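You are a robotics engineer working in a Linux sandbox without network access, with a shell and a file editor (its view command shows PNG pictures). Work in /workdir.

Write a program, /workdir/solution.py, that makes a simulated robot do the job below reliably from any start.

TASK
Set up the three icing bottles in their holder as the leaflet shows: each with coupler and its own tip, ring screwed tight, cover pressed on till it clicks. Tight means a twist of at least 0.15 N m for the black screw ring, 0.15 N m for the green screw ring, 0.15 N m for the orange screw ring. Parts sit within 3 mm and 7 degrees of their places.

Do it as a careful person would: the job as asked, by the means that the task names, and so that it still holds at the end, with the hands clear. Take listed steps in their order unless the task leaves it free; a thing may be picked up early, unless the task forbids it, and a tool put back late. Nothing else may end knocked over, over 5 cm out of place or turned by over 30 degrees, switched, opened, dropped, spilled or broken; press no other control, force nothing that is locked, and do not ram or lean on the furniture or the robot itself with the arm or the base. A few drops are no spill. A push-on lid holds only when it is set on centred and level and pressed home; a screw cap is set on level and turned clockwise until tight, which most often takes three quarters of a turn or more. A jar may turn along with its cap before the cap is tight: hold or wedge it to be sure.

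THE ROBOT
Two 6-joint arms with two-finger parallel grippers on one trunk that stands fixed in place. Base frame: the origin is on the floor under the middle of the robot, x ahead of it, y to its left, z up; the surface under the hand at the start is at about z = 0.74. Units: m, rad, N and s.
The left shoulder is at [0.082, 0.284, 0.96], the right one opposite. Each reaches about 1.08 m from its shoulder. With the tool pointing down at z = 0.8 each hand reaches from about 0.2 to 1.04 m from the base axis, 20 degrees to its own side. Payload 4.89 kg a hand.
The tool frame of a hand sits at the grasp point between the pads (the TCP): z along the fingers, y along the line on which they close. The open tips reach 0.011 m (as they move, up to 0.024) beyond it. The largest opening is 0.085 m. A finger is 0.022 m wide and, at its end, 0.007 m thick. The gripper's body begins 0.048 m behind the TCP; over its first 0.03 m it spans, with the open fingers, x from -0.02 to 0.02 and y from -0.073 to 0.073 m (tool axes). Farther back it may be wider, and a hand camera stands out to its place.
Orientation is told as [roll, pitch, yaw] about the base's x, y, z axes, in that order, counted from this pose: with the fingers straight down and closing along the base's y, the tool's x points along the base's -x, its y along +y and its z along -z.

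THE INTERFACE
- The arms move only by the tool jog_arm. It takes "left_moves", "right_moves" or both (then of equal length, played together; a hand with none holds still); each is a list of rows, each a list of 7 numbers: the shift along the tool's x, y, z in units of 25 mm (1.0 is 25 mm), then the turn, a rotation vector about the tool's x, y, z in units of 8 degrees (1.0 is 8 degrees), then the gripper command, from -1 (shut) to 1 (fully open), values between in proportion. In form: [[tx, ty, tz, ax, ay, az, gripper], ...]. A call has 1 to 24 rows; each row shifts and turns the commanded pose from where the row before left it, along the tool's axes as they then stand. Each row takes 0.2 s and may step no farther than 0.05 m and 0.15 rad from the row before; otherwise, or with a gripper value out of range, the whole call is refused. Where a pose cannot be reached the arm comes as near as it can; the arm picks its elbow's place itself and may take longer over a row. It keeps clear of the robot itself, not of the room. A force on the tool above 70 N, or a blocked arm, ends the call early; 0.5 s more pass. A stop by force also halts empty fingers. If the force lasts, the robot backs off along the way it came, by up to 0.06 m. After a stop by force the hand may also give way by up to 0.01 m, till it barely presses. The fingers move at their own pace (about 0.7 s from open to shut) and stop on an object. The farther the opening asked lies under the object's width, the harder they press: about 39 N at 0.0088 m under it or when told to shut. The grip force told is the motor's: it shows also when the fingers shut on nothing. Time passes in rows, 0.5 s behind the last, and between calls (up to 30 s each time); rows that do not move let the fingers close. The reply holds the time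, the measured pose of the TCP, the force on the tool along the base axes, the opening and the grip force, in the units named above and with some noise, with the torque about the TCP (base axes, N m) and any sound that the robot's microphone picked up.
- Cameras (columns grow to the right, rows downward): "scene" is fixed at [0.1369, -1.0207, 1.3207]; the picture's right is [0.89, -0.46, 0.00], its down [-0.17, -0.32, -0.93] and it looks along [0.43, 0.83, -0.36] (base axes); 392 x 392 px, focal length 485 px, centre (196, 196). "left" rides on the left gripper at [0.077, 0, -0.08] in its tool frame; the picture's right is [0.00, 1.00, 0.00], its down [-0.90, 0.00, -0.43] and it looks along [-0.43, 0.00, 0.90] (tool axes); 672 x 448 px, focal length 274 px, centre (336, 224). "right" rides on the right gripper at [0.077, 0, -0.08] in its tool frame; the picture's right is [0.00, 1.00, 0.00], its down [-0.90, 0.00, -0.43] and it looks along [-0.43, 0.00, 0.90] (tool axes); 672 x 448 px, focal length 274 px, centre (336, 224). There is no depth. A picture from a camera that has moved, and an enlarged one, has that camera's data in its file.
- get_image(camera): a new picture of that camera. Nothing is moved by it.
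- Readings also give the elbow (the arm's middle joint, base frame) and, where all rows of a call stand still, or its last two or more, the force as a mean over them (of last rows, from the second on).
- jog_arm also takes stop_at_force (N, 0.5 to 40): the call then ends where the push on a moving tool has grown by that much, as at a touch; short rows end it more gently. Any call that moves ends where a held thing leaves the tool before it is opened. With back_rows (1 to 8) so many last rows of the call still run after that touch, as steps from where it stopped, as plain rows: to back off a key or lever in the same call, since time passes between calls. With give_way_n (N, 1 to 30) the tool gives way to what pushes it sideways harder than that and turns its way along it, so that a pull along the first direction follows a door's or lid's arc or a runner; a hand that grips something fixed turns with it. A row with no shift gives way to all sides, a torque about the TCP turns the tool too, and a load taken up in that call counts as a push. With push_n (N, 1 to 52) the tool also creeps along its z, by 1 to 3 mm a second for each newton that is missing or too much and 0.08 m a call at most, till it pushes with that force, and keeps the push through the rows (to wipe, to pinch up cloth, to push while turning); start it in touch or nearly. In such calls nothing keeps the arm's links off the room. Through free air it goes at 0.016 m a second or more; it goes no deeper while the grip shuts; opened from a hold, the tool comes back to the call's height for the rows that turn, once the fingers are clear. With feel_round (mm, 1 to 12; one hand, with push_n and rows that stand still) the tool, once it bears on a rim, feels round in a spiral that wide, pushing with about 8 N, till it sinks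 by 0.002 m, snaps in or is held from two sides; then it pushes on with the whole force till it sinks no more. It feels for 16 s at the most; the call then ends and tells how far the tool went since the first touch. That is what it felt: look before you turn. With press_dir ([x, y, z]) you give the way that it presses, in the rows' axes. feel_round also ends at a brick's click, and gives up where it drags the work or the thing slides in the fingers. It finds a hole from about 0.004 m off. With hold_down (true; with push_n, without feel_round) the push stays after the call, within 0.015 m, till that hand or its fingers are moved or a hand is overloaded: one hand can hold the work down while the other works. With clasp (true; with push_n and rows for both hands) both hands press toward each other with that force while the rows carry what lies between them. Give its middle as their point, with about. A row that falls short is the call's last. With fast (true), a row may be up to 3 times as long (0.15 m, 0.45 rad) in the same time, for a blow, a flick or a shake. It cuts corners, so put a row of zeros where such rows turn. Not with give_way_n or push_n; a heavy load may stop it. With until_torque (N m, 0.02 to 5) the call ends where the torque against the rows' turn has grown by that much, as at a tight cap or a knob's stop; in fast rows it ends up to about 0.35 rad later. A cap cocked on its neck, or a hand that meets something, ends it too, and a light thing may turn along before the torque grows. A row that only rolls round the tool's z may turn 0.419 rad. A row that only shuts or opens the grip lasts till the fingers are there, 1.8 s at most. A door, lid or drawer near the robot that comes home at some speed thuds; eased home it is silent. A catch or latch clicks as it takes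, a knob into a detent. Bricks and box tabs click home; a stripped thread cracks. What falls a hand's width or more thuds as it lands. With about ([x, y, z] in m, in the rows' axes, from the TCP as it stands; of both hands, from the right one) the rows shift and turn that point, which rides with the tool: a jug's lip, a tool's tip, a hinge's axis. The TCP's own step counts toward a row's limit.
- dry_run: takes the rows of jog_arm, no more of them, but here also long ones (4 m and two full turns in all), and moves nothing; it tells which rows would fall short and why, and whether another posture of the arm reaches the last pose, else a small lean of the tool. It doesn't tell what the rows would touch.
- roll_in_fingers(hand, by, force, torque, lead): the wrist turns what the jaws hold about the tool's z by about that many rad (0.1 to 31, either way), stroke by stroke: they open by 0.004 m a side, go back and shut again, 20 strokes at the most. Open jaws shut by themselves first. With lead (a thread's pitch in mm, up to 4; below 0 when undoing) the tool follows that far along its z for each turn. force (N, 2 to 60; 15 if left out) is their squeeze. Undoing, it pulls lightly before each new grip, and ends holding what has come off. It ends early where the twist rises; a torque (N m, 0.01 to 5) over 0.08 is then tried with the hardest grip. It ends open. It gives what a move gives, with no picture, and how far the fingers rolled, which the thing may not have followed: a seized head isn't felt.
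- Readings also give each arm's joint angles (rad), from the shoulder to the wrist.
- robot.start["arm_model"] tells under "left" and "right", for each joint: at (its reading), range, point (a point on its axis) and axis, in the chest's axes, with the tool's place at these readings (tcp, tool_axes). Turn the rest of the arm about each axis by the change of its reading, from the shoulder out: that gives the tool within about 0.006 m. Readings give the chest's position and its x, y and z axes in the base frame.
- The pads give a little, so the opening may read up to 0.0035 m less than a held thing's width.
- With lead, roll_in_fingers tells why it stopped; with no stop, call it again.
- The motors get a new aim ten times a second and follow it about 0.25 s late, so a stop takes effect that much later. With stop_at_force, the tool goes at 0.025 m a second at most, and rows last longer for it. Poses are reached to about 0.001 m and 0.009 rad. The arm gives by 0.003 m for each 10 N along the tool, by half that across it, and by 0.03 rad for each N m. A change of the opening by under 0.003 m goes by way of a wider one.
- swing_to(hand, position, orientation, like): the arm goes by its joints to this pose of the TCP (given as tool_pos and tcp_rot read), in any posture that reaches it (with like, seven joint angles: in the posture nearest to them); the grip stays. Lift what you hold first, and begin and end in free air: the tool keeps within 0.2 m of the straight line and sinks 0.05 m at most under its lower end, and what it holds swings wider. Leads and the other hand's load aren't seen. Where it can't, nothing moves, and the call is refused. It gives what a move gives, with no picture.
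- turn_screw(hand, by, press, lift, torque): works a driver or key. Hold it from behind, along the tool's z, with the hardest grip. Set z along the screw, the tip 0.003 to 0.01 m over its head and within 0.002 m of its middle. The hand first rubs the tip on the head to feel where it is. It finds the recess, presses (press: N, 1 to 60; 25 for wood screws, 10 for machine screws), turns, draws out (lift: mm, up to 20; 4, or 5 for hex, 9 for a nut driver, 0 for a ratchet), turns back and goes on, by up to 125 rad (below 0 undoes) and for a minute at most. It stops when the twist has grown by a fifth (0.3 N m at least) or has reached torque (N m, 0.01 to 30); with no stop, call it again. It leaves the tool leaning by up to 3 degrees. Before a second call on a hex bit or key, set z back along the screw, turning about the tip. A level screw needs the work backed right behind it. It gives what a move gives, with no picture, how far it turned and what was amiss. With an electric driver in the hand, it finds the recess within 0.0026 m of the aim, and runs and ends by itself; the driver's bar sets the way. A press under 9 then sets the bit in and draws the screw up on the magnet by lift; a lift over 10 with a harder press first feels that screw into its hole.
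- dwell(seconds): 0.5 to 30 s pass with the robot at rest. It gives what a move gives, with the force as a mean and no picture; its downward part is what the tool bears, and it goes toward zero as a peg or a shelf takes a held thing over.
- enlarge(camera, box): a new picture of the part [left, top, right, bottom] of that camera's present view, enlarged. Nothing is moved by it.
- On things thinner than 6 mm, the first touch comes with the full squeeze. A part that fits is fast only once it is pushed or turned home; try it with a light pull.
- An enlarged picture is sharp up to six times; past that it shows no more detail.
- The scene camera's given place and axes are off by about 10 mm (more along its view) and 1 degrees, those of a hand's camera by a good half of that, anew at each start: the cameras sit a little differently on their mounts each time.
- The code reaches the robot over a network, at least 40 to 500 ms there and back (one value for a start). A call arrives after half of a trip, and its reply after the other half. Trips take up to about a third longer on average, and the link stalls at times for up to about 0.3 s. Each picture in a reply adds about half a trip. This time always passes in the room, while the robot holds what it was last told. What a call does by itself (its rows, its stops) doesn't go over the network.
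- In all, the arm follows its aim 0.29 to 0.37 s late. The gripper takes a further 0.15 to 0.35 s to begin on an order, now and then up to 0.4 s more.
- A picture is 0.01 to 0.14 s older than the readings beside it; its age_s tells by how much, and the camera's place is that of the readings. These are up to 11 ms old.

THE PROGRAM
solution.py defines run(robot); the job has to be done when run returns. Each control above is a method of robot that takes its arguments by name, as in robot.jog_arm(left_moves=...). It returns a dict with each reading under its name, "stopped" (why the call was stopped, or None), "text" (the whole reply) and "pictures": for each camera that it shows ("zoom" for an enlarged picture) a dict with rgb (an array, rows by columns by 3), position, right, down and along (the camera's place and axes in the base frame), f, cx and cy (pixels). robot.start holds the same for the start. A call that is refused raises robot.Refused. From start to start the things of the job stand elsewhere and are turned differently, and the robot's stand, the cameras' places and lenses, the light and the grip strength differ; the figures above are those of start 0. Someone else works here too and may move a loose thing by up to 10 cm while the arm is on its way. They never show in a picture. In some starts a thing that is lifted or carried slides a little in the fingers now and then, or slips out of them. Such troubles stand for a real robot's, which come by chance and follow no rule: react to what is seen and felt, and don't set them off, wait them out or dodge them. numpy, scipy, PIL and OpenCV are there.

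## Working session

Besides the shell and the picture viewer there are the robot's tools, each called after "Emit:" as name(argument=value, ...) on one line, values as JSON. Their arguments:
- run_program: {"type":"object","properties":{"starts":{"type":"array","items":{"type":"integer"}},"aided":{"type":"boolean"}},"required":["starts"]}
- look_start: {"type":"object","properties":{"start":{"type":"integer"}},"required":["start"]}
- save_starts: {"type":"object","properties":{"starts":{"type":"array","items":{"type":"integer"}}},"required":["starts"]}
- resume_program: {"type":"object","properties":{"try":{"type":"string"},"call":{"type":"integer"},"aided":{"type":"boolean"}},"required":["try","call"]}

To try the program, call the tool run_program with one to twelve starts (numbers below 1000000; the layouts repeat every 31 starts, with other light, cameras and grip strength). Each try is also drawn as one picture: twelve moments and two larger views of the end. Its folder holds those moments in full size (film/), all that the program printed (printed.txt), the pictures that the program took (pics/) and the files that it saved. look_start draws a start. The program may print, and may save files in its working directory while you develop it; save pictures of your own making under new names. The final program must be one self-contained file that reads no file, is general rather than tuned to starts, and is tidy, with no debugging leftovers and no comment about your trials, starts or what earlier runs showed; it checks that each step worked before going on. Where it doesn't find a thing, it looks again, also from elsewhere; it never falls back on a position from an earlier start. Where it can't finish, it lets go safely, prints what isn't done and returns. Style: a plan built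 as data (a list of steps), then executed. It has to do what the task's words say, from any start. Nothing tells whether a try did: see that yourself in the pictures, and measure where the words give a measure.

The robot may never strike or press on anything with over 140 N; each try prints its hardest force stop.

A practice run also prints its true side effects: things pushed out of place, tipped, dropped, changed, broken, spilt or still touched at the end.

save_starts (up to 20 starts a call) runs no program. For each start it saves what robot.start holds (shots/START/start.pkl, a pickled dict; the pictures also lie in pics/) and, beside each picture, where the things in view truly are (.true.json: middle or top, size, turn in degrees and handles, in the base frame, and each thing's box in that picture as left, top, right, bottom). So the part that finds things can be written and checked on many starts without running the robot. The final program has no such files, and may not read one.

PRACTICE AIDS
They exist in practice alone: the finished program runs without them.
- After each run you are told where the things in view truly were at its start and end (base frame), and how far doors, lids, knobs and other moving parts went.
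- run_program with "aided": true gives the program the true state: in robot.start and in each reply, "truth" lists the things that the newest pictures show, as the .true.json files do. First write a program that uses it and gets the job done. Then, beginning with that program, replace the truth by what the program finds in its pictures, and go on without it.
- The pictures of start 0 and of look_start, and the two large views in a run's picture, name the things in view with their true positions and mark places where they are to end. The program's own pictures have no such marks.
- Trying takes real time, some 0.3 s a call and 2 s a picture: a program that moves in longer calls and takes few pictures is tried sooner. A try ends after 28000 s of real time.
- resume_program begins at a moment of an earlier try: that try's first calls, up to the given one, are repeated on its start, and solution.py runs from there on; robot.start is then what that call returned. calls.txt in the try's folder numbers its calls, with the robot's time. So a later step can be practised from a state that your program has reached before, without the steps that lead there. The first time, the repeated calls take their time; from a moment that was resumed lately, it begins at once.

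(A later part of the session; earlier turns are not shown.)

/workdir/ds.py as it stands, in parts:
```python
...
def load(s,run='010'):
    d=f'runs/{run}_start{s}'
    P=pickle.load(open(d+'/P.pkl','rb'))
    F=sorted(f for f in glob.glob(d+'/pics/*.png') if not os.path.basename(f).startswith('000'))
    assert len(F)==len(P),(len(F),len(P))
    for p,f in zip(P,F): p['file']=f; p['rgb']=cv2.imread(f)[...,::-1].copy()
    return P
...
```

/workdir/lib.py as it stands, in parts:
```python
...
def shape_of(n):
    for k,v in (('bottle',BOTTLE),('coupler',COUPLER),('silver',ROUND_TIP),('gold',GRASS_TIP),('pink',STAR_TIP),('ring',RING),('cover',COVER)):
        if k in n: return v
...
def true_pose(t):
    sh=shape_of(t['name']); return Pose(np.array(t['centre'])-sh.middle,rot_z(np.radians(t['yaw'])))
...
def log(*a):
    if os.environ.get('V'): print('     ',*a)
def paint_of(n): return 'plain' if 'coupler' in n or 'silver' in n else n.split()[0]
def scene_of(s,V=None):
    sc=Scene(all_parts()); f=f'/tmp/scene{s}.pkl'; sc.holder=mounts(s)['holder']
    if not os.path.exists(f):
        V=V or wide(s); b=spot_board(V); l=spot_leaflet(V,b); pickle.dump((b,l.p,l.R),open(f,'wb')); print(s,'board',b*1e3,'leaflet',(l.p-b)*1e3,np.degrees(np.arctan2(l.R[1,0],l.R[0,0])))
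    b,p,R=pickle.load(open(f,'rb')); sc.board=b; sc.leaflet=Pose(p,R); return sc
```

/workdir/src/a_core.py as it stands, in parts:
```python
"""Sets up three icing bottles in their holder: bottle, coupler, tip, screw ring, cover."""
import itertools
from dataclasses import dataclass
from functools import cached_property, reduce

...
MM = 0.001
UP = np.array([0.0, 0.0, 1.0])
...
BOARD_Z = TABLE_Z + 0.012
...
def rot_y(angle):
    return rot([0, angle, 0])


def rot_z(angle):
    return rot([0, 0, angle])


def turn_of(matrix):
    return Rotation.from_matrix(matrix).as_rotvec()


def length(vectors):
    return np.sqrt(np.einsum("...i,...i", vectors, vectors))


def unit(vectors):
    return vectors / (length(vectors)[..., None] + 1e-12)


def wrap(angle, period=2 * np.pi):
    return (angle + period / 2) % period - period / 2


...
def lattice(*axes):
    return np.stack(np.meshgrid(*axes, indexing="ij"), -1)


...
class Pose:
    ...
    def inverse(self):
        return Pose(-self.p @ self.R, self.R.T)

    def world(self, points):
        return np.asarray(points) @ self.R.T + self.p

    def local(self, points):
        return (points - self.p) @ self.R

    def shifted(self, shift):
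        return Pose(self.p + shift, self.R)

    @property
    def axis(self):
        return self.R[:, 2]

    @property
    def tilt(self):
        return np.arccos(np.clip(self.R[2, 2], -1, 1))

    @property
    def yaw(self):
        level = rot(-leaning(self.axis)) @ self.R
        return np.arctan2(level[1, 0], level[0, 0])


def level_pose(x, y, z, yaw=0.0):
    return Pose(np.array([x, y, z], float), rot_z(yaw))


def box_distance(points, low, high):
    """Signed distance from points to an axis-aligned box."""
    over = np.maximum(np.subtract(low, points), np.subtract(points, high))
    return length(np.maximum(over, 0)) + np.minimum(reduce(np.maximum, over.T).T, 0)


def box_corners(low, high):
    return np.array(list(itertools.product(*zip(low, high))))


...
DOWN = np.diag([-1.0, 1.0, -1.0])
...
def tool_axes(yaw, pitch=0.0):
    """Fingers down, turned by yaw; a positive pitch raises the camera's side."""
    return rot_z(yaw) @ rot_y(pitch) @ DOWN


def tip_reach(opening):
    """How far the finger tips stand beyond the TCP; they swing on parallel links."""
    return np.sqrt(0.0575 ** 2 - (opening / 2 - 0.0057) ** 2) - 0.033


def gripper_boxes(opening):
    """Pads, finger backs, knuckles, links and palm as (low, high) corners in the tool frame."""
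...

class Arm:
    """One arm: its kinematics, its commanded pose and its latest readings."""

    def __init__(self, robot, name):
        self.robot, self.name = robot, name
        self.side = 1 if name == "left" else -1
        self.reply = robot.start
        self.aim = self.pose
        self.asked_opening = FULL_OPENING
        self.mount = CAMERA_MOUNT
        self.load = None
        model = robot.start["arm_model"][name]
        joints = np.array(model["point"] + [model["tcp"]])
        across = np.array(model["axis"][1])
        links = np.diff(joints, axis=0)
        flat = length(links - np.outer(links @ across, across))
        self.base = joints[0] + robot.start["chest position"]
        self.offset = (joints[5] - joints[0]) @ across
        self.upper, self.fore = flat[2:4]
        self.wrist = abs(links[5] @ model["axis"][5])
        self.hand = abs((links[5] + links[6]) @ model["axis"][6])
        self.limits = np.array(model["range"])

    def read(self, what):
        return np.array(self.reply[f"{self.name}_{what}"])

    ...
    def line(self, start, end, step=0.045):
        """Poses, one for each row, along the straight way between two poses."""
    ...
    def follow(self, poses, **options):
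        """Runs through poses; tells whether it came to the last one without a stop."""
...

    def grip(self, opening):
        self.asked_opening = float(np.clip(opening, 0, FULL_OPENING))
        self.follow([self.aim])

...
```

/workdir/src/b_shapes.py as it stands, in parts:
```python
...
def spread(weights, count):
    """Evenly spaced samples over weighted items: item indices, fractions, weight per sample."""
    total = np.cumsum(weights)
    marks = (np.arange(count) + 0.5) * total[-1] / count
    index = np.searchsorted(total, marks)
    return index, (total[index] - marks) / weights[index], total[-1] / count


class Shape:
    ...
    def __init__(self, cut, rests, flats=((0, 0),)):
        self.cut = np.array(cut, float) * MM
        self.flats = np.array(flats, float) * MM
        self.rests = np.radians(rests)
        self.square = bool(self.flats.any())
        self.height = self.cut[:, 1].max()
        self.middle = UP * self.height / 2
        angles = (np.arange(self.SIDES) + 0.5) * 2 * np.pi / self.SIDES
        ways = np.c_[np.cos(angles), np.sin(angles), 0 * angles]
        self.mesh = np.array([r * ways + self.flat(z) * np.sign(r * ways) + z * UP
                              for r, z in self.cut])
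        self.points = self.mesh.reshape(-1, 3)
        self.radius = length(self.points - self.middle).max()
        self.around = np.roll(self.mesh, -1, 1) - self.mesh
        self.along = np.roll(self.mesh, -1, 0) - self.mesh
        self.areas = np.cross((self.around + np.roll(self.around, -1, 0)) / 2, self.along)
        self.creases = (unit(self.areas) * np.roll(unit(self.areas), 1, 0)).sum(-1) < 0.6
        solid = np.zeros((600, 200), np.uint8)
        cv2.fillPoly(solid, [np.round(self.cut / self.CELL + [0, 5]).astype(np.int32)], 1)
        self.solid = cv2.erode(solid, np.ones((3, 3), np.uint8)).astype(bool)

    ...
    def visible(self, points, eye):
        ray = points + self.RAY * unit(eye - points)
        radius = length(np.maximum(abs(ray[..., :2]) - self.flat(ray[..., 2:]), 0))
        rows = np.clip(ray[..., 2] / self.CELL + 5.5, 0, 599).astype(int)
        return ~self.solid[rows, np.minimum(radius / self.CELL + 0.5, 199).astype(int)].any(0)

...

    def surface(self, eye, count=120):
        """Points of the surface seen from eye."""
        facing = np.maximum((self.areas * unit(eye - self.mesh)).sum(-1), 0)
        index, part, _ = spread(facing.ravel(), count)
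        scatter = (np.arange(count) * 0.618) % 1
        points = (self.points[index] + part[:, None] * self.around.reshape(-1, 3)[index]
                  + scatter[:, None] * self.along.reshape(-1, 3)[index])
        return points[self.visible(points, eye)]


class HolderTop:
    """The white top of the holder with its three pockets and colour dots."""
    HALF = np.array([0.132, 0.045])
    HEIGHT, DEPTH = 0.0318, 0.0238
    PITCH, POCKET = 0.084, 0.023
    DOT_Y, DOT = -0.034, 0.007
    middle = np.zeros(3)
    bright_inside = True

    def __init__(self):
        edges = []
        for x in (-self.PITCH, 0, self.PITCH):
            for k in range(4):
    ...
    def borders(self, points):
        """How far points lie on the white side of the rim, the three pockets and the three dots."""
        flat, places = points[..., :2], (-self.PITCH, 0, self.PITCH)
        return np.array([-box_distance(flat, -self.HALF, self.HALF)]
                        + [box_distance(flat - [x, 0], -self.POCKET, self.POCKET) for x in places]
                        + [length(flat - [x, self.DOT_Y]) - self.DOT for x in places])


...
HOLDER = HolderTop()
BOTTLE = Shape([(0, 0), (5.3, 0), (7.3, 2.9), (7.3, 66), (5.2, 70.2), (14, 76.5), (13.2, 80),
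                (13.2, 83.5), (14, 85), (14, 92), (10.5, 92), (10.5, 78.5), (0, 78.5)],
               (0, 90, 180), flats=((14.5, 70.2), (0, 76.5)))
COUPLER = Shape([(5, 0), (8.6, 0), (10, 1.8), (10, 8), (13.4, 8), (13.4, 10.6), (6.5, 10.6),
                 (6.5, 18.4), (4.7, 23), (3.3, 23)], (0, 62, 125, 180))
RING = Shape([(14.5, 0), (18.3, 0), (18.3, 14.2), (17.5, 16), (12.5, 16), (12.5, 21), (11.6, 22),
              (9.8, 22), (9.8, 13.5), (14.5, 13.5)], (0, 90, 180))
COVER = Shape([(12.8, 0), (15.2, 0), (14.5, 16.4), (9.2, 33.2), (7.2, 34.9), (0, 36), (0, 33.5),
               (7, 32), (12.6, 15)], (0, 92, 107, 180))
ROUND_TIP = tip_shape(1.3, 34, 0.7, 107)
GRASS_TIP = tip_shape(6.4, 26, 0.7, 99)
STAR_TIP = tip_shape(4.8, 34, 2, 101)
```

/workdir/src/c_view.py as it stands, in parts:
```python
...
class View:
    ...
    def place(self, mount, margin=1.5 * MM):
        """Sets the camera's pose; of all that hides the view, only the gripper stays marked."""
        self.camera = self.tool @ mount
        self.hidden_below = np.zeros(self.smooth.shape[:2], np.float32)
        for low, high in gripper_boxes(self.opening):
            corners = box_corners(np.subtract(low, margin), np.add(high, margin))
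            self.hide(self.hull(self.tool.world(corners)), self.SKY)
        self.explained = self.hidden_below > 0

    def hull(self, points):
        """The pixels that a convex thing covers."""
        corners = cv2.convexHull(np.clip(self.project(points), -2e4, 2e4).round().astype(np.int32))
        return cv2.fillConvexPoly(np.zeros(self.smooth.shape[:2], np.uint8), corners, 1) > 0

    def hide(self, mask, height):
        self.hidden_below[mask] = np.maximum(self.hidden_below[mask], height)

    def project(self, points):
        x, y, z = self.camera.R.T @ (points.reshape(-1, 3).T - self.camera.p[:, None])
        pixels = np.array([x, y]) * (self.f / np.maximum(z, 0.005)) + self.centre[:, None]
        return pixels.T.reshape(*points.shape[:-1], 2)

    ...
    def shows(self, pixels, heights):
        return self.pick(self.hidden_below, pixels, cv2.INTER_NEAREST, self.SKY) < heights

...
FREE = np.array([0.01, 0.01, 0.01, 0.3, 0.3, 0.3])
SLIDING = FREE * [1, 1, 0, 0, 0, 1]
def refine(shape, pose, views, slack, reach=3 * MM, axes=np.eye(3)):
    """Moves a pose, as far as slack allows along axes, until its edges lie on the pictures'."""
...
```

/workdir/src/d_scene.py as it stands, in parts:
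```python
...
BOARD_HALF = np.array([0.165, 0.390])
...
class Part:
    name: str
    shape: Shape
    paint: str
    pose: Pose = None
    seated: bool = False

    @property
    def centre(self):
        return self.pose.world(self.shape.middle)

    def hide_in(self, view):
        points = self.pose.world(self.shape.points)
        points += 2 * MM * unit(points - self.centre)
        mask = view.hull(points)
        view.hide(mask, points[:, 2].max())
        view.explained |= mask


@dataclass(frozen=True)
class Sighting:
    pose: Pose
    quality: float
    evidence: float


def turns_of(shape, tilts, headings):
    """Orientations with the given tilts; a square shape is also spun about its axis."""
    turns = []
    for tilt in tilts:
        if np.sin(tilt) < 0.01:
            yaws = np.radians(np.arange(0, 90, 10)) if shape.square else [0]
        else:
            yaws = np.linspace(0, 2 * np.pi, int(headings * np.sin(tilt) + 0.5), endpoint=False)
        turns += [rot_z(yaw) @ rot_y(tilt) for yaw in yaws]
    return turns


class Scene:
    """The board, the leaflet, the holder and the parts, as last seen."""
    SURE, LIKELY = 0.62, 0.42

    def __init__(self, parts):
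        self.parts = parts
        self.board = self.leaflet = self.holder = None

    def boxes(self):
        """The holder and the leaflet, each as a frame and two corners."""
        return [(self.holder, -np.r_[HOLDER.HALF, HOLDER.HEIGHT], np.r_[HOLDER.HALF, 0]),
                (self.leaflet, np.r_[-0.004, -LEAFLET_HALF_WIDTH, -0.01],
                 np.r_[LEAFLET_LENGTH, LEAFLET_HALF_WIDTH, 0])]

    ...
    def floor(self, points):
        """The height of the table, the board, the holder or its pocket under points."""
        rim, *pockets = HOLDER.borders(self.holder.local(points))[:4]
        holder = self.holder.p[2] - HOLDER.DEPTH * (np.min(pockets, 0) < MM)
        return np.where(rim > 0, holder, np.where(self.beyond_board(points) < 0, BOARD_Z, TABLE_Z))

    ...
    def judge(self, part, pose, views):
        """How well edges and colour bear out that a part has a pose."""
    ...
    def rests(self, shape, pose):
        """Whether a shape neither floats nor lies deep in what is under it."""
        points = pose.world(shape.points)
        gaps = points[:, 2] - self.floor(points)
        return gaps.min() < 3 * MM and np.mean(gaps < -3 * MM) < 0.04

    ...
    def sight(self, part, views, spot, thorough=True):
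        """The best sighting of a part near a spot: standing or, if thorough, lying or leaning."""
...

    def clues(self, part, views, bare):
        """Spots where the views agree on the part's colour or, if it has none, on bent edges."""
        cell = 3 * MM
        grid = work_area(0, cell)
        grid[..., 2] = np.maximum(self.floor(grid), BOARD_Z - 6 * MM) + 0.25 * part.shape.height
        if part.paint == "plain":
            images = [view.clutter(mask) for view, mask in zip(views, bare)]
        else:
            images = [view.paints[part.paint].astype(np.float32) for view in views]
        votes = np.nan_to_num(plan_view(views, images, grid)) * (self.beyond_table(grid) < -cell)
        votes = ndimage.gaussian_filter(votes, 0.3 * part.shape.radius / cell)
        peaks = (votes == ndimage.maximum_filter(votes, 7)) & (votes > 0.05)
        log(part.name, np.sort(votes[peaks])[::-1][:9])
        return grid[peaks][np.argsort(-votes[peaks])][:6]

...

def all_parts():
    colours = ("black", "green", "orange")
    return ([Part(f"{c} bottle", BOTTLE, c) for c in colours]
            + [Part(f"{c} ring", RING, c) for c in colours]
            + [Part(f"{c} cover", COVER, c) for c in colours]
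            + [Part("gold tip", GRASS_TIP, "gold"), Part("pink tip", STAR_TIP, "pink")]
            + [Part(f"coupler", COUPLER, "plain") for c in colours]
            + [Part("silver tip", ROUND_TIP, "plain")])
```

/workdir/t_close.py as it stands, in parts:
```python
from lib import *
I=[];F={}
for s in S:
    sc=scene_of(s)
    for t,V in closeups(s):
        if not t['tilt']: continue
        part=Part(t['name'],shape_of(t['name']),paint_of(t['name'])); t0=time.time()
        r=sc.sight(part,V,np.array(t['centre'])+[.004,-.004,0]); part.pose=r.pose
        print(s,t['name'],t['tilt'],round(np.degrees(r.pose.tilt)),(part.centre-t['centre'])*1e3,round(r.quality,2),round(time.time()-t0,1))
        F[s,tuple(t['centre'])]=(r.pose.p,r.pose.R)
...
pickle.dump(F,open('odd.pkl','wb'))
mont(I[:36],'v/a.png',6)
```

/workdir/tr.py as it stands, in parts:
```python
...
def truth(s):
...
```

```bash
cd /workdir && python3 - <<'E'
s=open('src/b_shapes.py').read()
a=s.index('    def surface('); b=s.index('class HolderTop')
s=s[:a]+'''    def scatter(self, weights, count):
        index, part, _ = spread(weights.ravel(), count)
        other = (np.arange(count) * 0.618) % 1
        return (self.points[index] + part[:, None] * self.around.reshape(-1, 3)[index]
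                + other[:, None] * self.along.reshape(-1, 3)[index])

    def surface(self, eye):
        """Points of the surface seen from eye."""
        points = self.scatter(np.maximum((self.areas * unit(eye - self.mesh)).sum(-1), 0), 120)
        return points[self.visible(points, eye)]


'''+s[b:]
s=s.replace('''        solid = np.zeros((600''','''        self.skin = np.vstack([self.points[::3], self.scatter(length(self.areas), 600)])
        self.bounds = self.points.min(0), self.points.max(0)
        solid = np.zeros((600''')
s+='''

@dataclass(frozen=True)
class Kind:
    """How a kind of part is held and where it belongs; heights are from the part's foot."""
    name: str
    width: float    # between the pads
    waists: tuple   # heights at which the pads may hold it, the best first
    bite: float     # how far the finger tips reach past the waist
    seat: float     # of its foot above the pocket's floor, when set in place
    entry: float    # how far above its seat it may first touch
    guide: str      # the kind of part that it has to be centred on


KINDS = {kind.name: kind for kind in (
    Kind("bottle", 0.0440, (0.056, 0.042, 0.028), 0.012, 0.0, 0.024, "holder"),
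    Kind("coupler", 0.0265, (0.0093,), 0.0035, 0.084, 0.008, "bottle"),
    Kind("tip", 0.0175, (0.0055,), 0.003, 0.0946, 0.0125, "coupler"),
    Kind("ring", 0.0362, (0.008,), 0.005, 0.089, 0.015, "bottle"),
    Kind("cover", 0.0300, (0.008, 0.013), 0.005, 0.098, 0.007, "ring"))}
TIGHT_RING_SEAT = 0.082
'''
open('src/b_shapes.py','w').write(s)

s=open('src/d_scene.py').read()
s=s.replace('''    name: str
    shape: Shape
    paint: str
''','''    name: str
    kind: Kind
    slot: int
    shape: Shape
    paint: str
''')
s=s.replace('''    def hide_in(self, view):
        points = self.pose.world(self.shape.points)
        points += 2 * MM * unit(points - self.centre)
        mask = view.hull(points)
        view.hide(mask, points[:, 2].max())
''','''    @property
    def top(self):
        return self.pose.world(self.shape.points)[:, 2].max()

    def hide_in(self, view):
        points = self.pose.world(self.shape.points)
        mask = view.hull(points + 2 * MM * unit(points - self.centre))
        view.hide(mask, self.top)
''')
s=s.replace('''    def clues(self''','''    def track(self, part, views):
        """Measures a part anew in close views; tells whether it is still about there."""
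        steady, free = (self.judge(part, refine(part.shape, part.pose, views, slack), views)
                        for slack in (SLIDING, FREE))
        best = free if free.evidence > 1.2 * steady.evidence else steady
        if best.quality < self.SURE and not part.seated:
            best = max(best, self.sight(part, views, part.centre), key=lambda s: s.evidence)
        log("track", part, steady, free, best, views)
        if best.quality > self.LIKELY:
            part.pose = best.pose
        return best.quality > self.LIKELY

    def missed(self, view):
        """The loose parts that a view should show but does not."""
        gone = []
        for part in self.parts:
            if part.pose and not part.seated and length(part.centre - view.camera.p) < 0.33:
                points = part.pose.world([part.shape.skin])
                shown = view.shows(view.project(points), part.top + MM).mean()
                if shown > 0.9 and self.judge(part, part.pose, [view.fresh()]).quality < 0.3:
                    gone.append(part)
        return gone

    def clues(self''')
s=s.replace("SURE, LIKELY = 0.62, 0.42","SURE, LIKELY = 0.6, 0.45")
s=s[:s.index('def all_parts')]+'''def all_parts():
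    """The parts, those first that are easiest to find; slots count along the holder's x."""
    colours = {-1: "black", 0: "green", 1: "orange"}
    coloured = [Part(f"{colour} {kind}", KINDS[kind], slot, shape, colour)
                for kind, shape in (("bottle", BOTTLE), ("ring", RING), ("cover", COVER))
                for slot, colour in colours.items()]
    couplers = [Part(f"coupler for the {colour} bottle", KINDS["coupler"], slot, COUPLER, "plain")
                for slot, colour in colours.items()]
    return [*coloured, Part("gold grass tip", KINDS["tip"], 0, GRASS_TIP, "gold"),
            Part("pink star tip", KINDS["tip"], 1, STAR_TIP, "pink"), *couplers,
            Part("silver round tip", KINDS["tip"], -1, ROUND_TIP, "plain")]
'''
s=s.replace('''    def boxes(self):''','''    def part(self, kind, slot):
        return next(part for part in self.parts if (part.kind.name, part.slot) == (kind, slot))

    def pocket(self, slot):
        return self.holder @ level_pose(slot * HOLDER.PITCH, 0, -HOLDER.DEPTH)

    def seat(self, part):
        """The pose of a part when set in place."""
        pocket = self.pocket(part.slot)
        guide = pocket if part.kind.guide == "holder" else self.part(part.kind.guide, part.slot).pose
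        return Pose(np.r_[guide.p[:2], pocket.p[2] + part.kind.seat], pocket.R)

    def boxes(self):''')
open('src/d_scene.py','w').write(s)

s=open('src/c_view.py').read()
s=s.replace('''        self.camera = self.tool @ mount
''','''        self.mount, self.camera = mount, self.tool @ mount
''').replace('''    def hull(self''','''    def fresh(self):
        """The same picture with nothing but the gripper marked."""
        view = copy.copy(self)
        view.place(self.mount)
        return view

    def hull(self''')
open('src/c_view.py','w').write(s)

s=open('src/a_core.py').read()
s=s.replace("import itertools\n","import copy\nimport itertools\n")
s=s.replace("        self.load = None\n","        self.load = self.hold = None\n")
s=s.replace('"""One arm: its kinematics, its commanded pose and its latest readings."""','"""One arm: kinematics, commanded pose, latest readings, and the part it holds and how."""')
s=s.replace('''class Arm:''','''def hand_boxes(opening):
    """The gripper, the wrist and the camera with its bracket."""
    return np.array(gripper_boxes(opening) + [((-0.040, -0.040, -0.320), (0.040, 0.040, -0.100)),
                                              ((-0.057, -0.023, -0.126), (0.101, 0.023, -0.082))])


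def hand_corners(opening):
    return np.vstack([box_corners(low, high) for low, high in hand_boxes(opening)])


class Arm:''')
s=s.replace("def hand_corners","@cache\ndef hand_corners").replace("def hand_boxes","@cache\ndef hand_boxes").replace("import cached_property","import cache, cached_property")
s=s.replace('''    def grip(self, opening):''','''    def press(self, force, seconds, **options):
        """Creeps straight down until the hand pushes with a force."""
        self.follow([self.aim] * round(seconds / 0.2), push_n=force,
                    press_dir=(-UP @ self.aim.R).tolist(), **options)

    def grip(self, opening):''')
open('src/a_core.py','w').write(s)
E
cat > src/e_plan.py <<'E'


# ---------------------------------------------------------------- planning moves and grasps

def box_edges(low, high, spacing=4 * MM):
    pairs = itertools.combinations(box_corners(low, high), 2)
    return np.vstack([np.linspace(a, b, int(length(b - a) / spacing) + 2)
                      for a, b in pairs if np.count_nonzero(a - b) == 1])


def link_points(line):
    return np.vstack([np.linspace(a, b, 8) for a, b in zip(line, line[1:])])


def cheapest(options, extra_cost):
    """Of (cost, option) pairs, the option with the least cost plus extra cost, or None."""
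    best, least = None, np.inf
    for cost, option in sorted(options, key=lambda pair: pair[0]):
        if cost >= least:
            break
        cost += extra_cost(option)
        if cost < least:
            best, least = option, cost
    return best


def crowding(gap):
    """The cost of passing things with so small a gap."""
    return 6 * np.exp(-gap / (2 * MM)) if gap > 0.3 * MM else np.inf


class Room:
    """What one arm has to keep clear of."""
    LINK_RADIUS = 0.06
    FAR = 0.03

    def __init__(self, scene, arm, without=None):
        self.scene, self.arm = scene, arm
        holder, (leaflet, low, high) = scene.boxes()
        self.boxes = [holder, (leaflet, low - 0.1 * UP, high)]
        board = scene.board + box_edges(np.r_[-BOARD_HALF, -0.006], np.r_[BOARD_HALF, 0])
        self.things = np.vstack(
            [frame.world(box_edges(low, high)) for frame, low, high in self.boxes]
            + [part.pose.world(part.shape.skin) for part in scene.parts
               if part.pose and part is not without])
        self.points = np.vstack([self.things, board])
        self.other_hand = parking(-arm.side).p + np.outer(np.linspace(0, 0.35, 8), UP)

    def headroom(self, tool, opening):
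        corners = tool.world(hand_corners(opening))
        return (corners[:, 2] - self.scene.floor(corners)).min()

    def gap(self, tool, opening):
        """The least distance from the hand and the arm to anything; negative if out of reach."""
        posture = self.arm.posture(tool)
        if not posture or self.headroom(tool, opening) < 1.2 * MM:
            return -1
        corners, boxes, links = hand_corners(opening), hand_boxes(opening), link_points(posture[1])
        local = tool.local(self.points)
        local = local[(local[:, 2] < 0.025 + self.FAR) & (length(local[:, :2]) < 0.105 + self.FAR)]
        gaps = [box_distance(local[:, None], boxes[:, 0], boxes[:, 1]).min(initial=self.FAR),
                length(links[:, None] - self.points[::40]).min() - self.LINK_RADIUS - 0.01,
                links[:, 2].min() - BOARD_Z - self.LINK_RADIUS,
                length(np.vstack([links, tool.p])[:, None] - self.other_hand).min() - 0.2]
        for frame, low, high in self.boxes:
            gaps += [box_distance(frame.local(tool.world(corners)), low, high).min(),
                     box_distance(frame.local(links), low, high).min() - self.LINK_RADIUS]
        return min(gaps)

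    def travel_gap(self, tool):
        """The same for the hand as it is now, with its load."""
        gap = self.gap(tool, round(self.arm.opening, 3))
        if self.arm.load:
            local = (tool @ self.arm.hold).local(self.points)
            gap = min(gap, box_distance(local, *self.arm.load.shape.bounds).min())
        return gap

    def within_reach(self, tool):
        """The pose, drawn toward the middle of the arm's range as far as needed."""
        middle = np.r_[0.55, 0.15 * self.arm.side, tool.p[2]]
        nearer = (tool.shifted(t * (middle - tool.p)) for t in np.linspace(0, 1, 50))
        return next(filter(self.arm.posture, nearer), tool)

    def route(self, goal, lowest=0.0):
        """The corners of a clear way to a pose: up as far as needed, across and down."""
        start = self.arm.aim
        margin = min(0.015, 0.8 * self.travel_gap(goal))
        heights = max(start.p[2], goal.p[2], lowest) + np.arange(0, 0.25, 0.03)
        for detour, z in itertools.product((False, True), heights if margin > 0 else ()):
            up, across = (self.within_reach(Pose(np.r_[pose.p[:2], z], pose.R))
                          for pose in (start, goal))
            middle = [Pose(np.r_[0.55, 0.15 * self.arm.side, z], DOWN)] if detour else []
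            corners = [up, *middle, across, goal]
            if all(self.travel_gap(pose) > margin for a, b in zip(corners, corners[1:])
                   for pose in self.arm.line(a, b, 0.015)):
                return corners
        return None


def parking(side):
    return Pose(np.array([0.36, 0.58 * side, 1.10]), DOWN)


def wrist_cost(tool):
    """A small preference for having the camera on the side away from the robot."""
    return 0.15 * (1 + tool.R[0, 0])


def serves(arm, pocket):
    """Whether an arm can work straight down over a pocket."""
    return all(arm.posture(Pose(pocket.p + height * UP, DOWN)) for height in (0.06, 0.17))


def spun_like(shape, pose, model):
    """The same part in the same place, its frame spun about the axis to be like a model's."""
    turn = pose.R.T @ model.R
    spin = np.arctan2(turn[1, 0] - turn[0, 1], turn[0, 0] + turn[1, 1])
    return pose @ level_pose(0, 0, 0, spin - wrap(spin, np.pi / 2) if shape.square else spin)


def hold_pitch(hold):
    """The tool's pitch at which a held part stands upright."""
    return np.arctan2(hold.axis[0], -hold.axis[2])


def way_down(part, hold):
    """How to put a held part on a flat surface, upright if possible: cost, pitch, TCP height."""
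    upright, points = hold_pitch(hold), hold.world(part.shape.points)
    corners = hand_corners(part.kind.width)
    ways = [(np.inf, 0, 0)]
    for rest, lean in itertools.product(part.shape.rests[:-1], (0, 0.12, 0.24)):
        pitch = upright - np.sign(upright) * (rest + lean)
        up = tool_axes(0, pitch)[2]
        foot = -(points @ up).min()
        drop = max(0.3 * MM, 1.6 * MM - (corners @ up).min() - foot)
        if drop < 11 * MM and abs(pitch) < 1.2:
            cost = 6 * (rest > 0) + 5 * lean + 0.2 * drop / MM + 0.5 * pitch ** 2
            ways.append((cost, pitch, foot + drop))
    return min(ways)


@dataclass(frozen=True)
class Grasp:
    arm: Arm
    tool: Pose
    hold: Pose
    opening: float
    direct: bool

    def above(self, height):
        """The pose from which the fingers come down along the part's sides."""
        closing = self.tool.R[:, 1]
        return self.tool.shifted(height * unit(UP - closing[2] * closing))


def grips(part):
    """Tool poses in the part's frame that close on its waist, with cost and pitch."""
    kind = part.kind
    for pitch, waist, bite, aside in itertools.product(
            np.radians(np.arange(-175, 181, 5)), kind.waists, (kind.bite, 0.55 * kind.bite),
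            np.array([0, -2.5, 2.5, -5, 5]) * MM):
        axes = tool_axes(0, pitch)
        tool = Pose(waist * UP - axes @ [aside, 0, tip_reach(kind.width) - bite], axes)
        cost = 0.12 * abs(aside) / MM + 0.8 * (bite < kind.bite) + 0.3 * kind.waists.index(waist)
        yield cost, pitch, tool


def plan_grasp(scene, arms, part):
    """The best grasp: one that can set the part in place, else one to stand it up or pass it on."""
    shape, axis = part.shape, part.pose.axis
    model = rot_z(np.arctan2(axis[1], axis[0])) @ rot_y(part.pose.tilt)
    pose = spun_like(shape, part.pose, Pose(0 * UP, model if abs(axis[2]) < 0.995 else np.eye(3)))
    frames = [pose @ level_pose(0, 0, 0, spin)
              for spin in np.radians(np.arange(0, 360, 90 if shape.square else 15))]
    frames = [frame for frame in frames if abs(frame.R[2, 1]) < (0.75 if shape.square else 0.3)]
    rooms = {arm: Room(scene, arm, without=part) for arm in arms}
    serving = [arm for arm in arms if serves(arm, scene.pocket(part.slot))]
    options = []
    for cost, pitch, grip in grips(part):
        hold = grip.inverse()
        detour = 4 + way_down(part, hold)[0]
        for frame in frames:
            tool = frame @ grip
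            if tool.axis[2] > -0.4:
                continue
            awkward = wrist_cost(tool) + 1 + tool.axis[2] + abs(tool.R[2, 1])
            for arm, (play, tight) in itertools.product(arms, ((0.016, 0), (0.007, 0.8))):
                direct = pitch == 0 and arm in serving
                across = 1.5 * max(0, 0.1 - arm.side * tool.p[1])
                options.append((cost + awkward + tight + across + (0 if direct else detour),
                                Grasp(arm, tool, hold, 2 * shape.bounds[1][0] + play, direct)))

    def closeness(grasp):
        room = rooms[grasp.arm]
        gap = room.gap(grasp.tool, grasp.opening)
        if gap <= 0 or room.headroom(grasp.tool, part.kind.width) < 1.2 * MM:
            return np.inf
        return crowding(min(gap, *(room.gap(grasp.above(h), grasp.opening) for h in (0.02, 0.06))))

    return cheapest(options, closeness)


def plan_seating(scene, arm):
    """The tool pose that has the held part in its place."""
    part, room = arm.load, Room(scene, arm)
    yaws = np.radians(np.arange(0, 360, 90 if part.shape.square else 10))
    tools = [scene.seat(part) @ level_pose(0, 0, 0, yaw) @ arm.hold.inverse() for yaw in yaws]

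    def closeness(tool):
        return crowding(min(room.gap(tool.shifted(h * UP), part.kind.width + 0.014)
                            for h in (0.01, 0.05)))

    return cheapest([(wrist_cost(tool), tool) for tool in tools], closeness)


def plan_set_down(scene, arm, takers):
    """The tool pose that puts the held part on a free spot of the board within a taker's reach."""
    part, room = arm.load, Room(scene, arm)
    cost, pitch, height = way_down(part, arm.hold)
    middle = arm.hold.world(part.shape.middle)
    spots = scene.board + lattice(*(np.arange(0.045 - half, half - 0.044, 0.02)
                                    for half in BOARD_HALF), [0]).reshape(-1, 3)
    options = []
    for spot in spots:
        space = length((room.things - spot)[:, :2]).min() - part.shape.radius
        if space < 0.012 or not any(serves(taker, Pose(spot, DOWN)) for taker in takers):
            continue
        remote = (length((spot - arm.aim.p)[:2]) + length(spot - scene.pocket(part.slot).p)
                  + 3 * length(spot[:2] - [0.6, 0]) + 40 * max(0, 0.07 - space))
        for yaw in np.radians(np.arange(0, 360, 20)):
            axes = tool_axes(yaw, pitch)
            tool = Pose(np.r_[(spot - axes @ middle)[:2], spot[2] + height], axes)
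            options.append((cost + remote + 0.1 * length(turn_of(axes.T @ arm.aim.R)), tool))

    def closeness(tool):
        gap = min(room.gap(tool.shifted(h * UP), part.kind.width + 0.02) for h in (0, 0.07))
        return crowding(gap / 3)

    return cheapest(options, closeness)


def plan_holder_move(scene, arms):
    """A grip on a bridge between two pockets, and the shift that brings all pockets in reach."""
    loose = np.vstack([part.pose.world(part.shape.skin) for part in scene.parts if part.pose])

    def blocked(shift):
        served = all(any(serves(arm, scene.pocket(slot).shifted(0.75 * shift)) for arm in arms)
                     for slot in (-1, 0, 1))
        clear = all(HOLDER.borders(scene.holder.shifted(t * shift).local(loose))[0].max() < -3 * MM
                    for t in (0.3, 0.6, 1))
        return 0 if served and clear else np.inf

    shift = cheapest([(far, far * rot_z(way)[:, 0]) for far in np.arange(0.02, 0.15, 0.005)
                      for way in np.radians(np.arange(120, 241, 10))], blocked)
    if shift is None:
        return None
    rooms = {arm: Room(scene, arm) for arm in arms}
    options = []
    for arm, side, yaw, pitch in itertools.product(arms, (-0.5, 0.5), (0, np.pi),
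                                                   np.linspace(-0.5, 0.5, 11)):
        axes = tool_axes(yaw, pitch)
        tips = np.array([side * HOLDER.PITCH, 0, -0.012])
        tool = scene.holder @ Pose(tips - tip_reach(HOLDER.BRIDGE) * axes[:, 2], axes)
        options.append((abs(pitch) + wrist_cost(tool), (arm, tool, shift)))

    def closeness(option):
        arm, tool, _ = option
        return crowding(min(rooms[arm].gap(tool.shifted(h * UP), 0.05) for h in (0.03, 0.07)))

    return cheapest(options, closeness)
E
sed -i 's/    PITCH, POCKET = 0.084, 0.023/    PITCH, POCKET, BRIDGE = 0.084, 0.023, 0.038/' src/b_shapes.py
cat >> lib.py <<'E'
class Fake:
    def __init__(s,k): s.start=pickle.load(open(f'shots/{k}/start.pkl','rb'))
def true_scene(s):
    sc=scene_of(s); F=pickle.load(open('odd.pkl','rb')); T=truth(s)[1:]
    for p in sc.parts:
        t=next(t for t in T if shape_of(t['name']) is p.shape and paint_of(t['name'])==p.paint); T.remove(t)
        if t['tilt']: p.pose=Pose(*F[s,tuple(t['centre'])])
        else: q=true_pose(t); p.pose=Pose(np.r_[q.p[:2],.752 if q.p[2]>.746 else .74],q.R)
    return sc
E
sed -i "s/part=Part(t\['name'\],shape_of/part=Part(t['name'],None,0,shape_of/" t_close.py; python3 t_close.py | grep bottle
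cat > t_plan.py <<'E'
from lib import *
for s in map(int,sys.argv[1:]):
    sc=true_scene(s); r=Fake(s); arms=[Arm(r,n) for n in ('left','right')]
    sv=lambda:[''.join(a.name[0] for a in arms if serves(a,sc.pocket(k))) for k in (-1,0,1)]
    print('==',s,sv())
    if not all(sv()):
        a,tool,sh=plan_holder_move(sc,arms); sc.holder=sc.holder.shifted(sh); print('  pull',a.name,tool.axis,sh*1e3,sv())
    for kind in KINDS:
        for slot in (-1,0,1):
            p=sc.part(kind,slot)
            for k in range(4):
                t0=time.time(); g=plan_grasp(sc,arms,p)
                if not g: print('  NO GRASP',p.name); break
                a=g.arm; gap=Room(sc,a,p).gap(g.tool,g.opening); tilt=p.pose.tilt
                a.aim=parking(a.side); r1=Room(sc,a).route(g.above(.06)); a.aim=g.above(.06)
                a.load,a.hold,p.pose=p,g.hold,None
                tool=plan_seating(sc,a) if g.direct else plan_set_down(sc,a,[b for b in arms if serves(b,sc.pocket(slot))])
                if not tool: print('  NO PLACE',p.name,g.direct); a.load=None; break
                r2=Room(sc,a).route(tool.shifted(.05*UP)); p.pose=tool@g.hold; a.load=None
                if not g.direct or gap<.004 or not(r1 and r2) or tilt>.1: print(f'  {p.name[:14]:14} {a.name[0]} tilt {np.degrees(tilt):.0f} hold {np.degrees(hold_pitch(g.hold)):.0f} lean {180-np.degrees(g.tool.tilt):.0f} gap {gap*1e3:.1f} open {g.opening*1e3:.0f}',g.hold.world(UP*p.kind.waists[0])*1e3,'direct' if g.direct else f'-> tilt {np.degrees(p.pose.tilt):.0f} drop {(p.pose.world(p.shape.points)[:,2].min()-.752)*1e3:.1f}',r1 and len(r1),r2 and len(r2),f'{time.time()-t0:.0f}s')
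                if g.direct: break
                if p.pose.tilt<.5: p.pose=level_pose(*p.pose.p[:2],.752,p.pose.yaw)
            p.pose=sc.seat(p); p.seated=True
E
(python3 t_plan.py 0 1 2 3 8 12 > /tmp/o1 2>&1 & python3 t_plan.py 14 16 17 22 24 30 >/tmp/o2 2>&1; wait); cat /tmp/o1 /tmp/o2
```

```text
0 black icing bottle 90 90 [-0.11 -0.04 -0.22] 0.76 2.3
12 black icing bottle 90 90 [ 0.14  0.59 -0.22] 0.8 3.0
14 black icing bottle 90 90 [-0.15 -0.31 -0.22] 0.7 1.6
17 black icing bottle 66 66 [ 0.5   0.38 -1.09] 0.79 9.0
24 green icing bottle 90 90 [ 0.57  0.12 -0.41] 0.78 4.5
30 green icing bottle 90 90 [ 0.48  0.51 -0.22] 0.73 2.6
== 0 ['lr', 'lr', 'lr']
  black bottle   l tilt 90 hold -45 lean 45 gap 30.0 open 60 [ 0.    0.   10.14] -> tilt 0 drop 0.3 3 3 2s
  green cover    r tilt 180 hold 145 lean 35 gap 9.2 open 46 [-0.    0.   18.74] -> tilt 107 drop 0.3 3 3 5s
  green cover    r tilt 107 hold -45 lean 62 gap 12.1 open 46 [ 3.54  0.   22.28] -> tilt 0 drop 0.3 3 3 3s
== 1 ['lr', 'lr', 'lr']
  coupler for th l tilt 12 hold 0 lean 12 gap 4.6 open 43 [ 5.   0.  20.5] direct 3 3 1s
  coupler for th r tilt 62 hold -45 lean 17 gap 3.6 open 43 [ 5.   0.  20.5] -> tilt 0 drop 0.3 3 3 3s
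  black ring     r tilt 26 hold 0 lean 26 gap 5.5 open 53 [ 0.    0.   18.15] direct 3 3 1s
== 2 ['', '', 'r']
  pull right [ 0.03  0.1  -1.  ] [-30.64  25.71   0.  ] ['l', 'l', 'r']
  orange bottle  l tilt 0 hold 0 lean 0 gap 30.0 open 60 [ 0.    0.   10.14] -> tilt 0 drop 0.3 3 3 2s
  coupler for th l tilt 125 hold -130 lean 5 gap 19.5 open 43 [ 0.   0.  20.5] -> tilt 125 drop 0.3 3 3 3s
  coupler for th r tilt 125 hold -125 lean 0 gap 30.0 open 43 [-0.   0.  20.5] -> tilt 125 drop 0.3 3 3 1s
  coupler for th r tilt 125 hold -125 lean 0 gap 30.0 open 43 [-0.   0.  20.5] -> tilt 125 drop 0.3 3 3 1s
  coupler for th r tilt 125 hold -125 lean 0 gap 30.0 open 43 [-0.   0.  20.5] -> tilt 125 drop 0.3 3 3 2s
  green ring     l tilt 31 hold 0 lean 31 gap 5.3 open 53 [ 0.    0.   18.15] direct 3 3 1s
  black cover    r tilt 0 hold 0 lean 0 gap 30.0 open 46 [ 0.    0.   18.74] -> tilt 0 drop 0.3 3 3 4s
  green cover    r tilt 107 hold -55 lean 52 gap 8.8 open 46 [ 4.1   0.   21.61] -> tilt 7 drop 0.3 3 3 5s
== 3 ['lr', 'lr', 'lr']
  silver round t l tilt 107 hold -45 lean 62 gap 6.1 open 37 [-2.5   0.   22.77] -> tilt 0 drop 6.8 3 3 5s
  pink star tip  r tilt 101 hold -40 lean 61 gap 9.9 open 37 [-2.5   0.   21.42] -> tilt 0 drop 7.1 3 3 6s
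== 8 ['lr', 'lr', 'lr']
  coupler for th l tilt 62 hold 0 lean 62 gap 8.7 open 43 [-2.5  0.  20.5] direct 3 3 1s
  pink star tip  r tilt 101 hold -35 lean 66 gap 5.4 open 37 [-2.5   0.   22.77] -> tilt 0 drop 5.2 3 3 3s
  green ring     l tilt 31 hold 0 lean 31 gap 4.9 open 53 [ 0.    0.   18.15] direct 3 3 1s
== 12 ['lr', 'lr', 'lr']
  black bottle   l tilt 90 hold -90 lean 0 gap 6.6 open 60 [-30.5    0.    10.14] -> tilt 90 drop 0.3 3 3 5s
  black bottle   l tilt 90 hold -45 lean 45 gap 30.0 open 60 [ 0.    0.   10.14] -> tilt 0 drop 0.3 3 3 4s
  gold grass tip r tilt 99 hold -95 lean 4 gap 5.8 open 37 [ 5.    0.   21.42] -> tilt 99 drop 0.3 3 3 5s
  gold grass tip r tilt 99 hold -50 lean 49 gap 14.9 open 37 [-2.5   0.   21.42] -> tilt 7 drop 6.3 3 3 3s
  green ring     r tilt 24 hold 0 lean 24 gap 5.3 open 53 [ 0.    0.   18.15] direct 3 3 1s
  green cover    r tilt 107 hold -50 lean 57 gap 9.9 open 46 [ 3.83  0.   21.96] -> tilt 0 drop 1.2 3 3 5s
== 14 ['lr', 'lr', 'lr']
  black bottle   l tilt 90 hold -40 lean 50 gap 30.0 open 60 [ 0.    0.   10.14] -> tilt 0 drop 0.3 3 3 3s
  coupler for th l tilt 62 hold -55 lean 15 gap 5.5 open 43 [ 5.   0.  20.5] -> tilt 7 drop 0.3 3 3 6s
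  coupler for th l tilt 62 hold 15 lean 47 gap 6.8 open 43 [-0.   0.  20.5] -> tilt 0 drop 0.3 3 3 3s
  silver round t l tilt 0 hold -5 lean 5 gap 7.3 open 37 [-2.5   0.   21.42] -> tilt 0 drop 0.3 3 3 5s
== 16 ['lr', 'lr', 'l']
  coupler for th l tilt 125 hold 80 lean 47 gap 28.9 open 34 [ 5.    0.   22.08] -> tilt 14 drop 5.9 3 3 5s
  black ring     r tilt 35 hold -10 lean 25 gap 4.7 open 53 [-0.    0.   18.15] -> tilt 0 drop 0.4 3 3 4s
== 17 ['l', 'lr', 'lr']
  black bottle   l tilt 66 hold -70 lean 4 gap 6.3 open 60 [ 0.    0.   10.14] -> tilt 7 drop 0.3 3 3 4s
  silver round t r tilt 0 hold 0 lean 0 gap 11.5 open 37 [ 0.    0.   21.42] -> tilt 0 drop 0.3 3 3 3s
== 22 ['lr', 'lr', 'lr']
  silver round t r tilt 109 hold -110 lean 1 gap 24.4 open 37 [ 0.    0.   21.42] -> tilt 107 drop 0.3 3 3 2s
  silver round t l tilt 107 hold -55 lean 52 gap 22.2 open 37 [-2.5   0.   21.42] -> tilt 7 drop 6.9 3 3 2s
  black ring     r tilt 26 hold 0 lean 26 gap 5.7 open 53 [ 0.    0.   18.15] direct 3 3 1s
  orange cover   r tilt 179 hold 145 lean 34 gap 29.4 open 46 [-0.    0.   18.74] -> tilt 107 drop 0.3 3 3 3s
  orange cover   r tilt 107 hold 65 lean 42 gap 13.9 open 46 [-4.53  0.   20.86] -> tilt 0 drop 0.7 3 3 4s
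== 24 ['l', 'lr', 'lr']
  NO GRASP green bottle
  silver round t r tilt 0 hold 0 lean 0 gap 11.0 open 37 [ 0.    0.   21.42] -> tilt 0 drop 0.3 3 3 2s
  green ring     l tilt 26 hold 0 lean 26 gap 5.8 open 53 [ 0.    0.   18.15] direct 3 3 1s
  orange cover   r tilt 0 hold -10 lean 10 gap 11.6 open 46 [ 0.87  0.   23.67] -> tilt 0 drop 0.3 3 3 6s
== 30 ['lr', 'lr', 'lr']
  green bottle   l tilt 90 hold -110 lean 20 gap 30.0 open 60 [ 0.    0.   10.14] -> tilt 90 drop 0.3 3 3 4s
  green bottle   l tilt 90 hold -70 lean 20 gap 30.0 open 60 [ 0.    0.   10.14] -> tilt 7 drop 0.3 3 3 3s
  coupler for th l tilt 0 hold -5 lean 5 gap 18.0 open 43 [-0.   0.  20.5] -> tilt 0 drop 0.3 3 3 3s
  black ring     r tilt 33 hold 0 lean 33 gap 5.9 open 53 [ 0.    0.   18.15] direct 3 3 1s
  green ring     r tilt 33 hold 0 lean 33 gap 5.2 open 53 [ 0.    0.   18.15] direct 3 3 1s
  orange ring    r tilt 28 hold -35 lean 17 gap 7.9 open 53 [ 0.    0.   18.15] -> tilt 7 drop 1.1 3 3 4s
```

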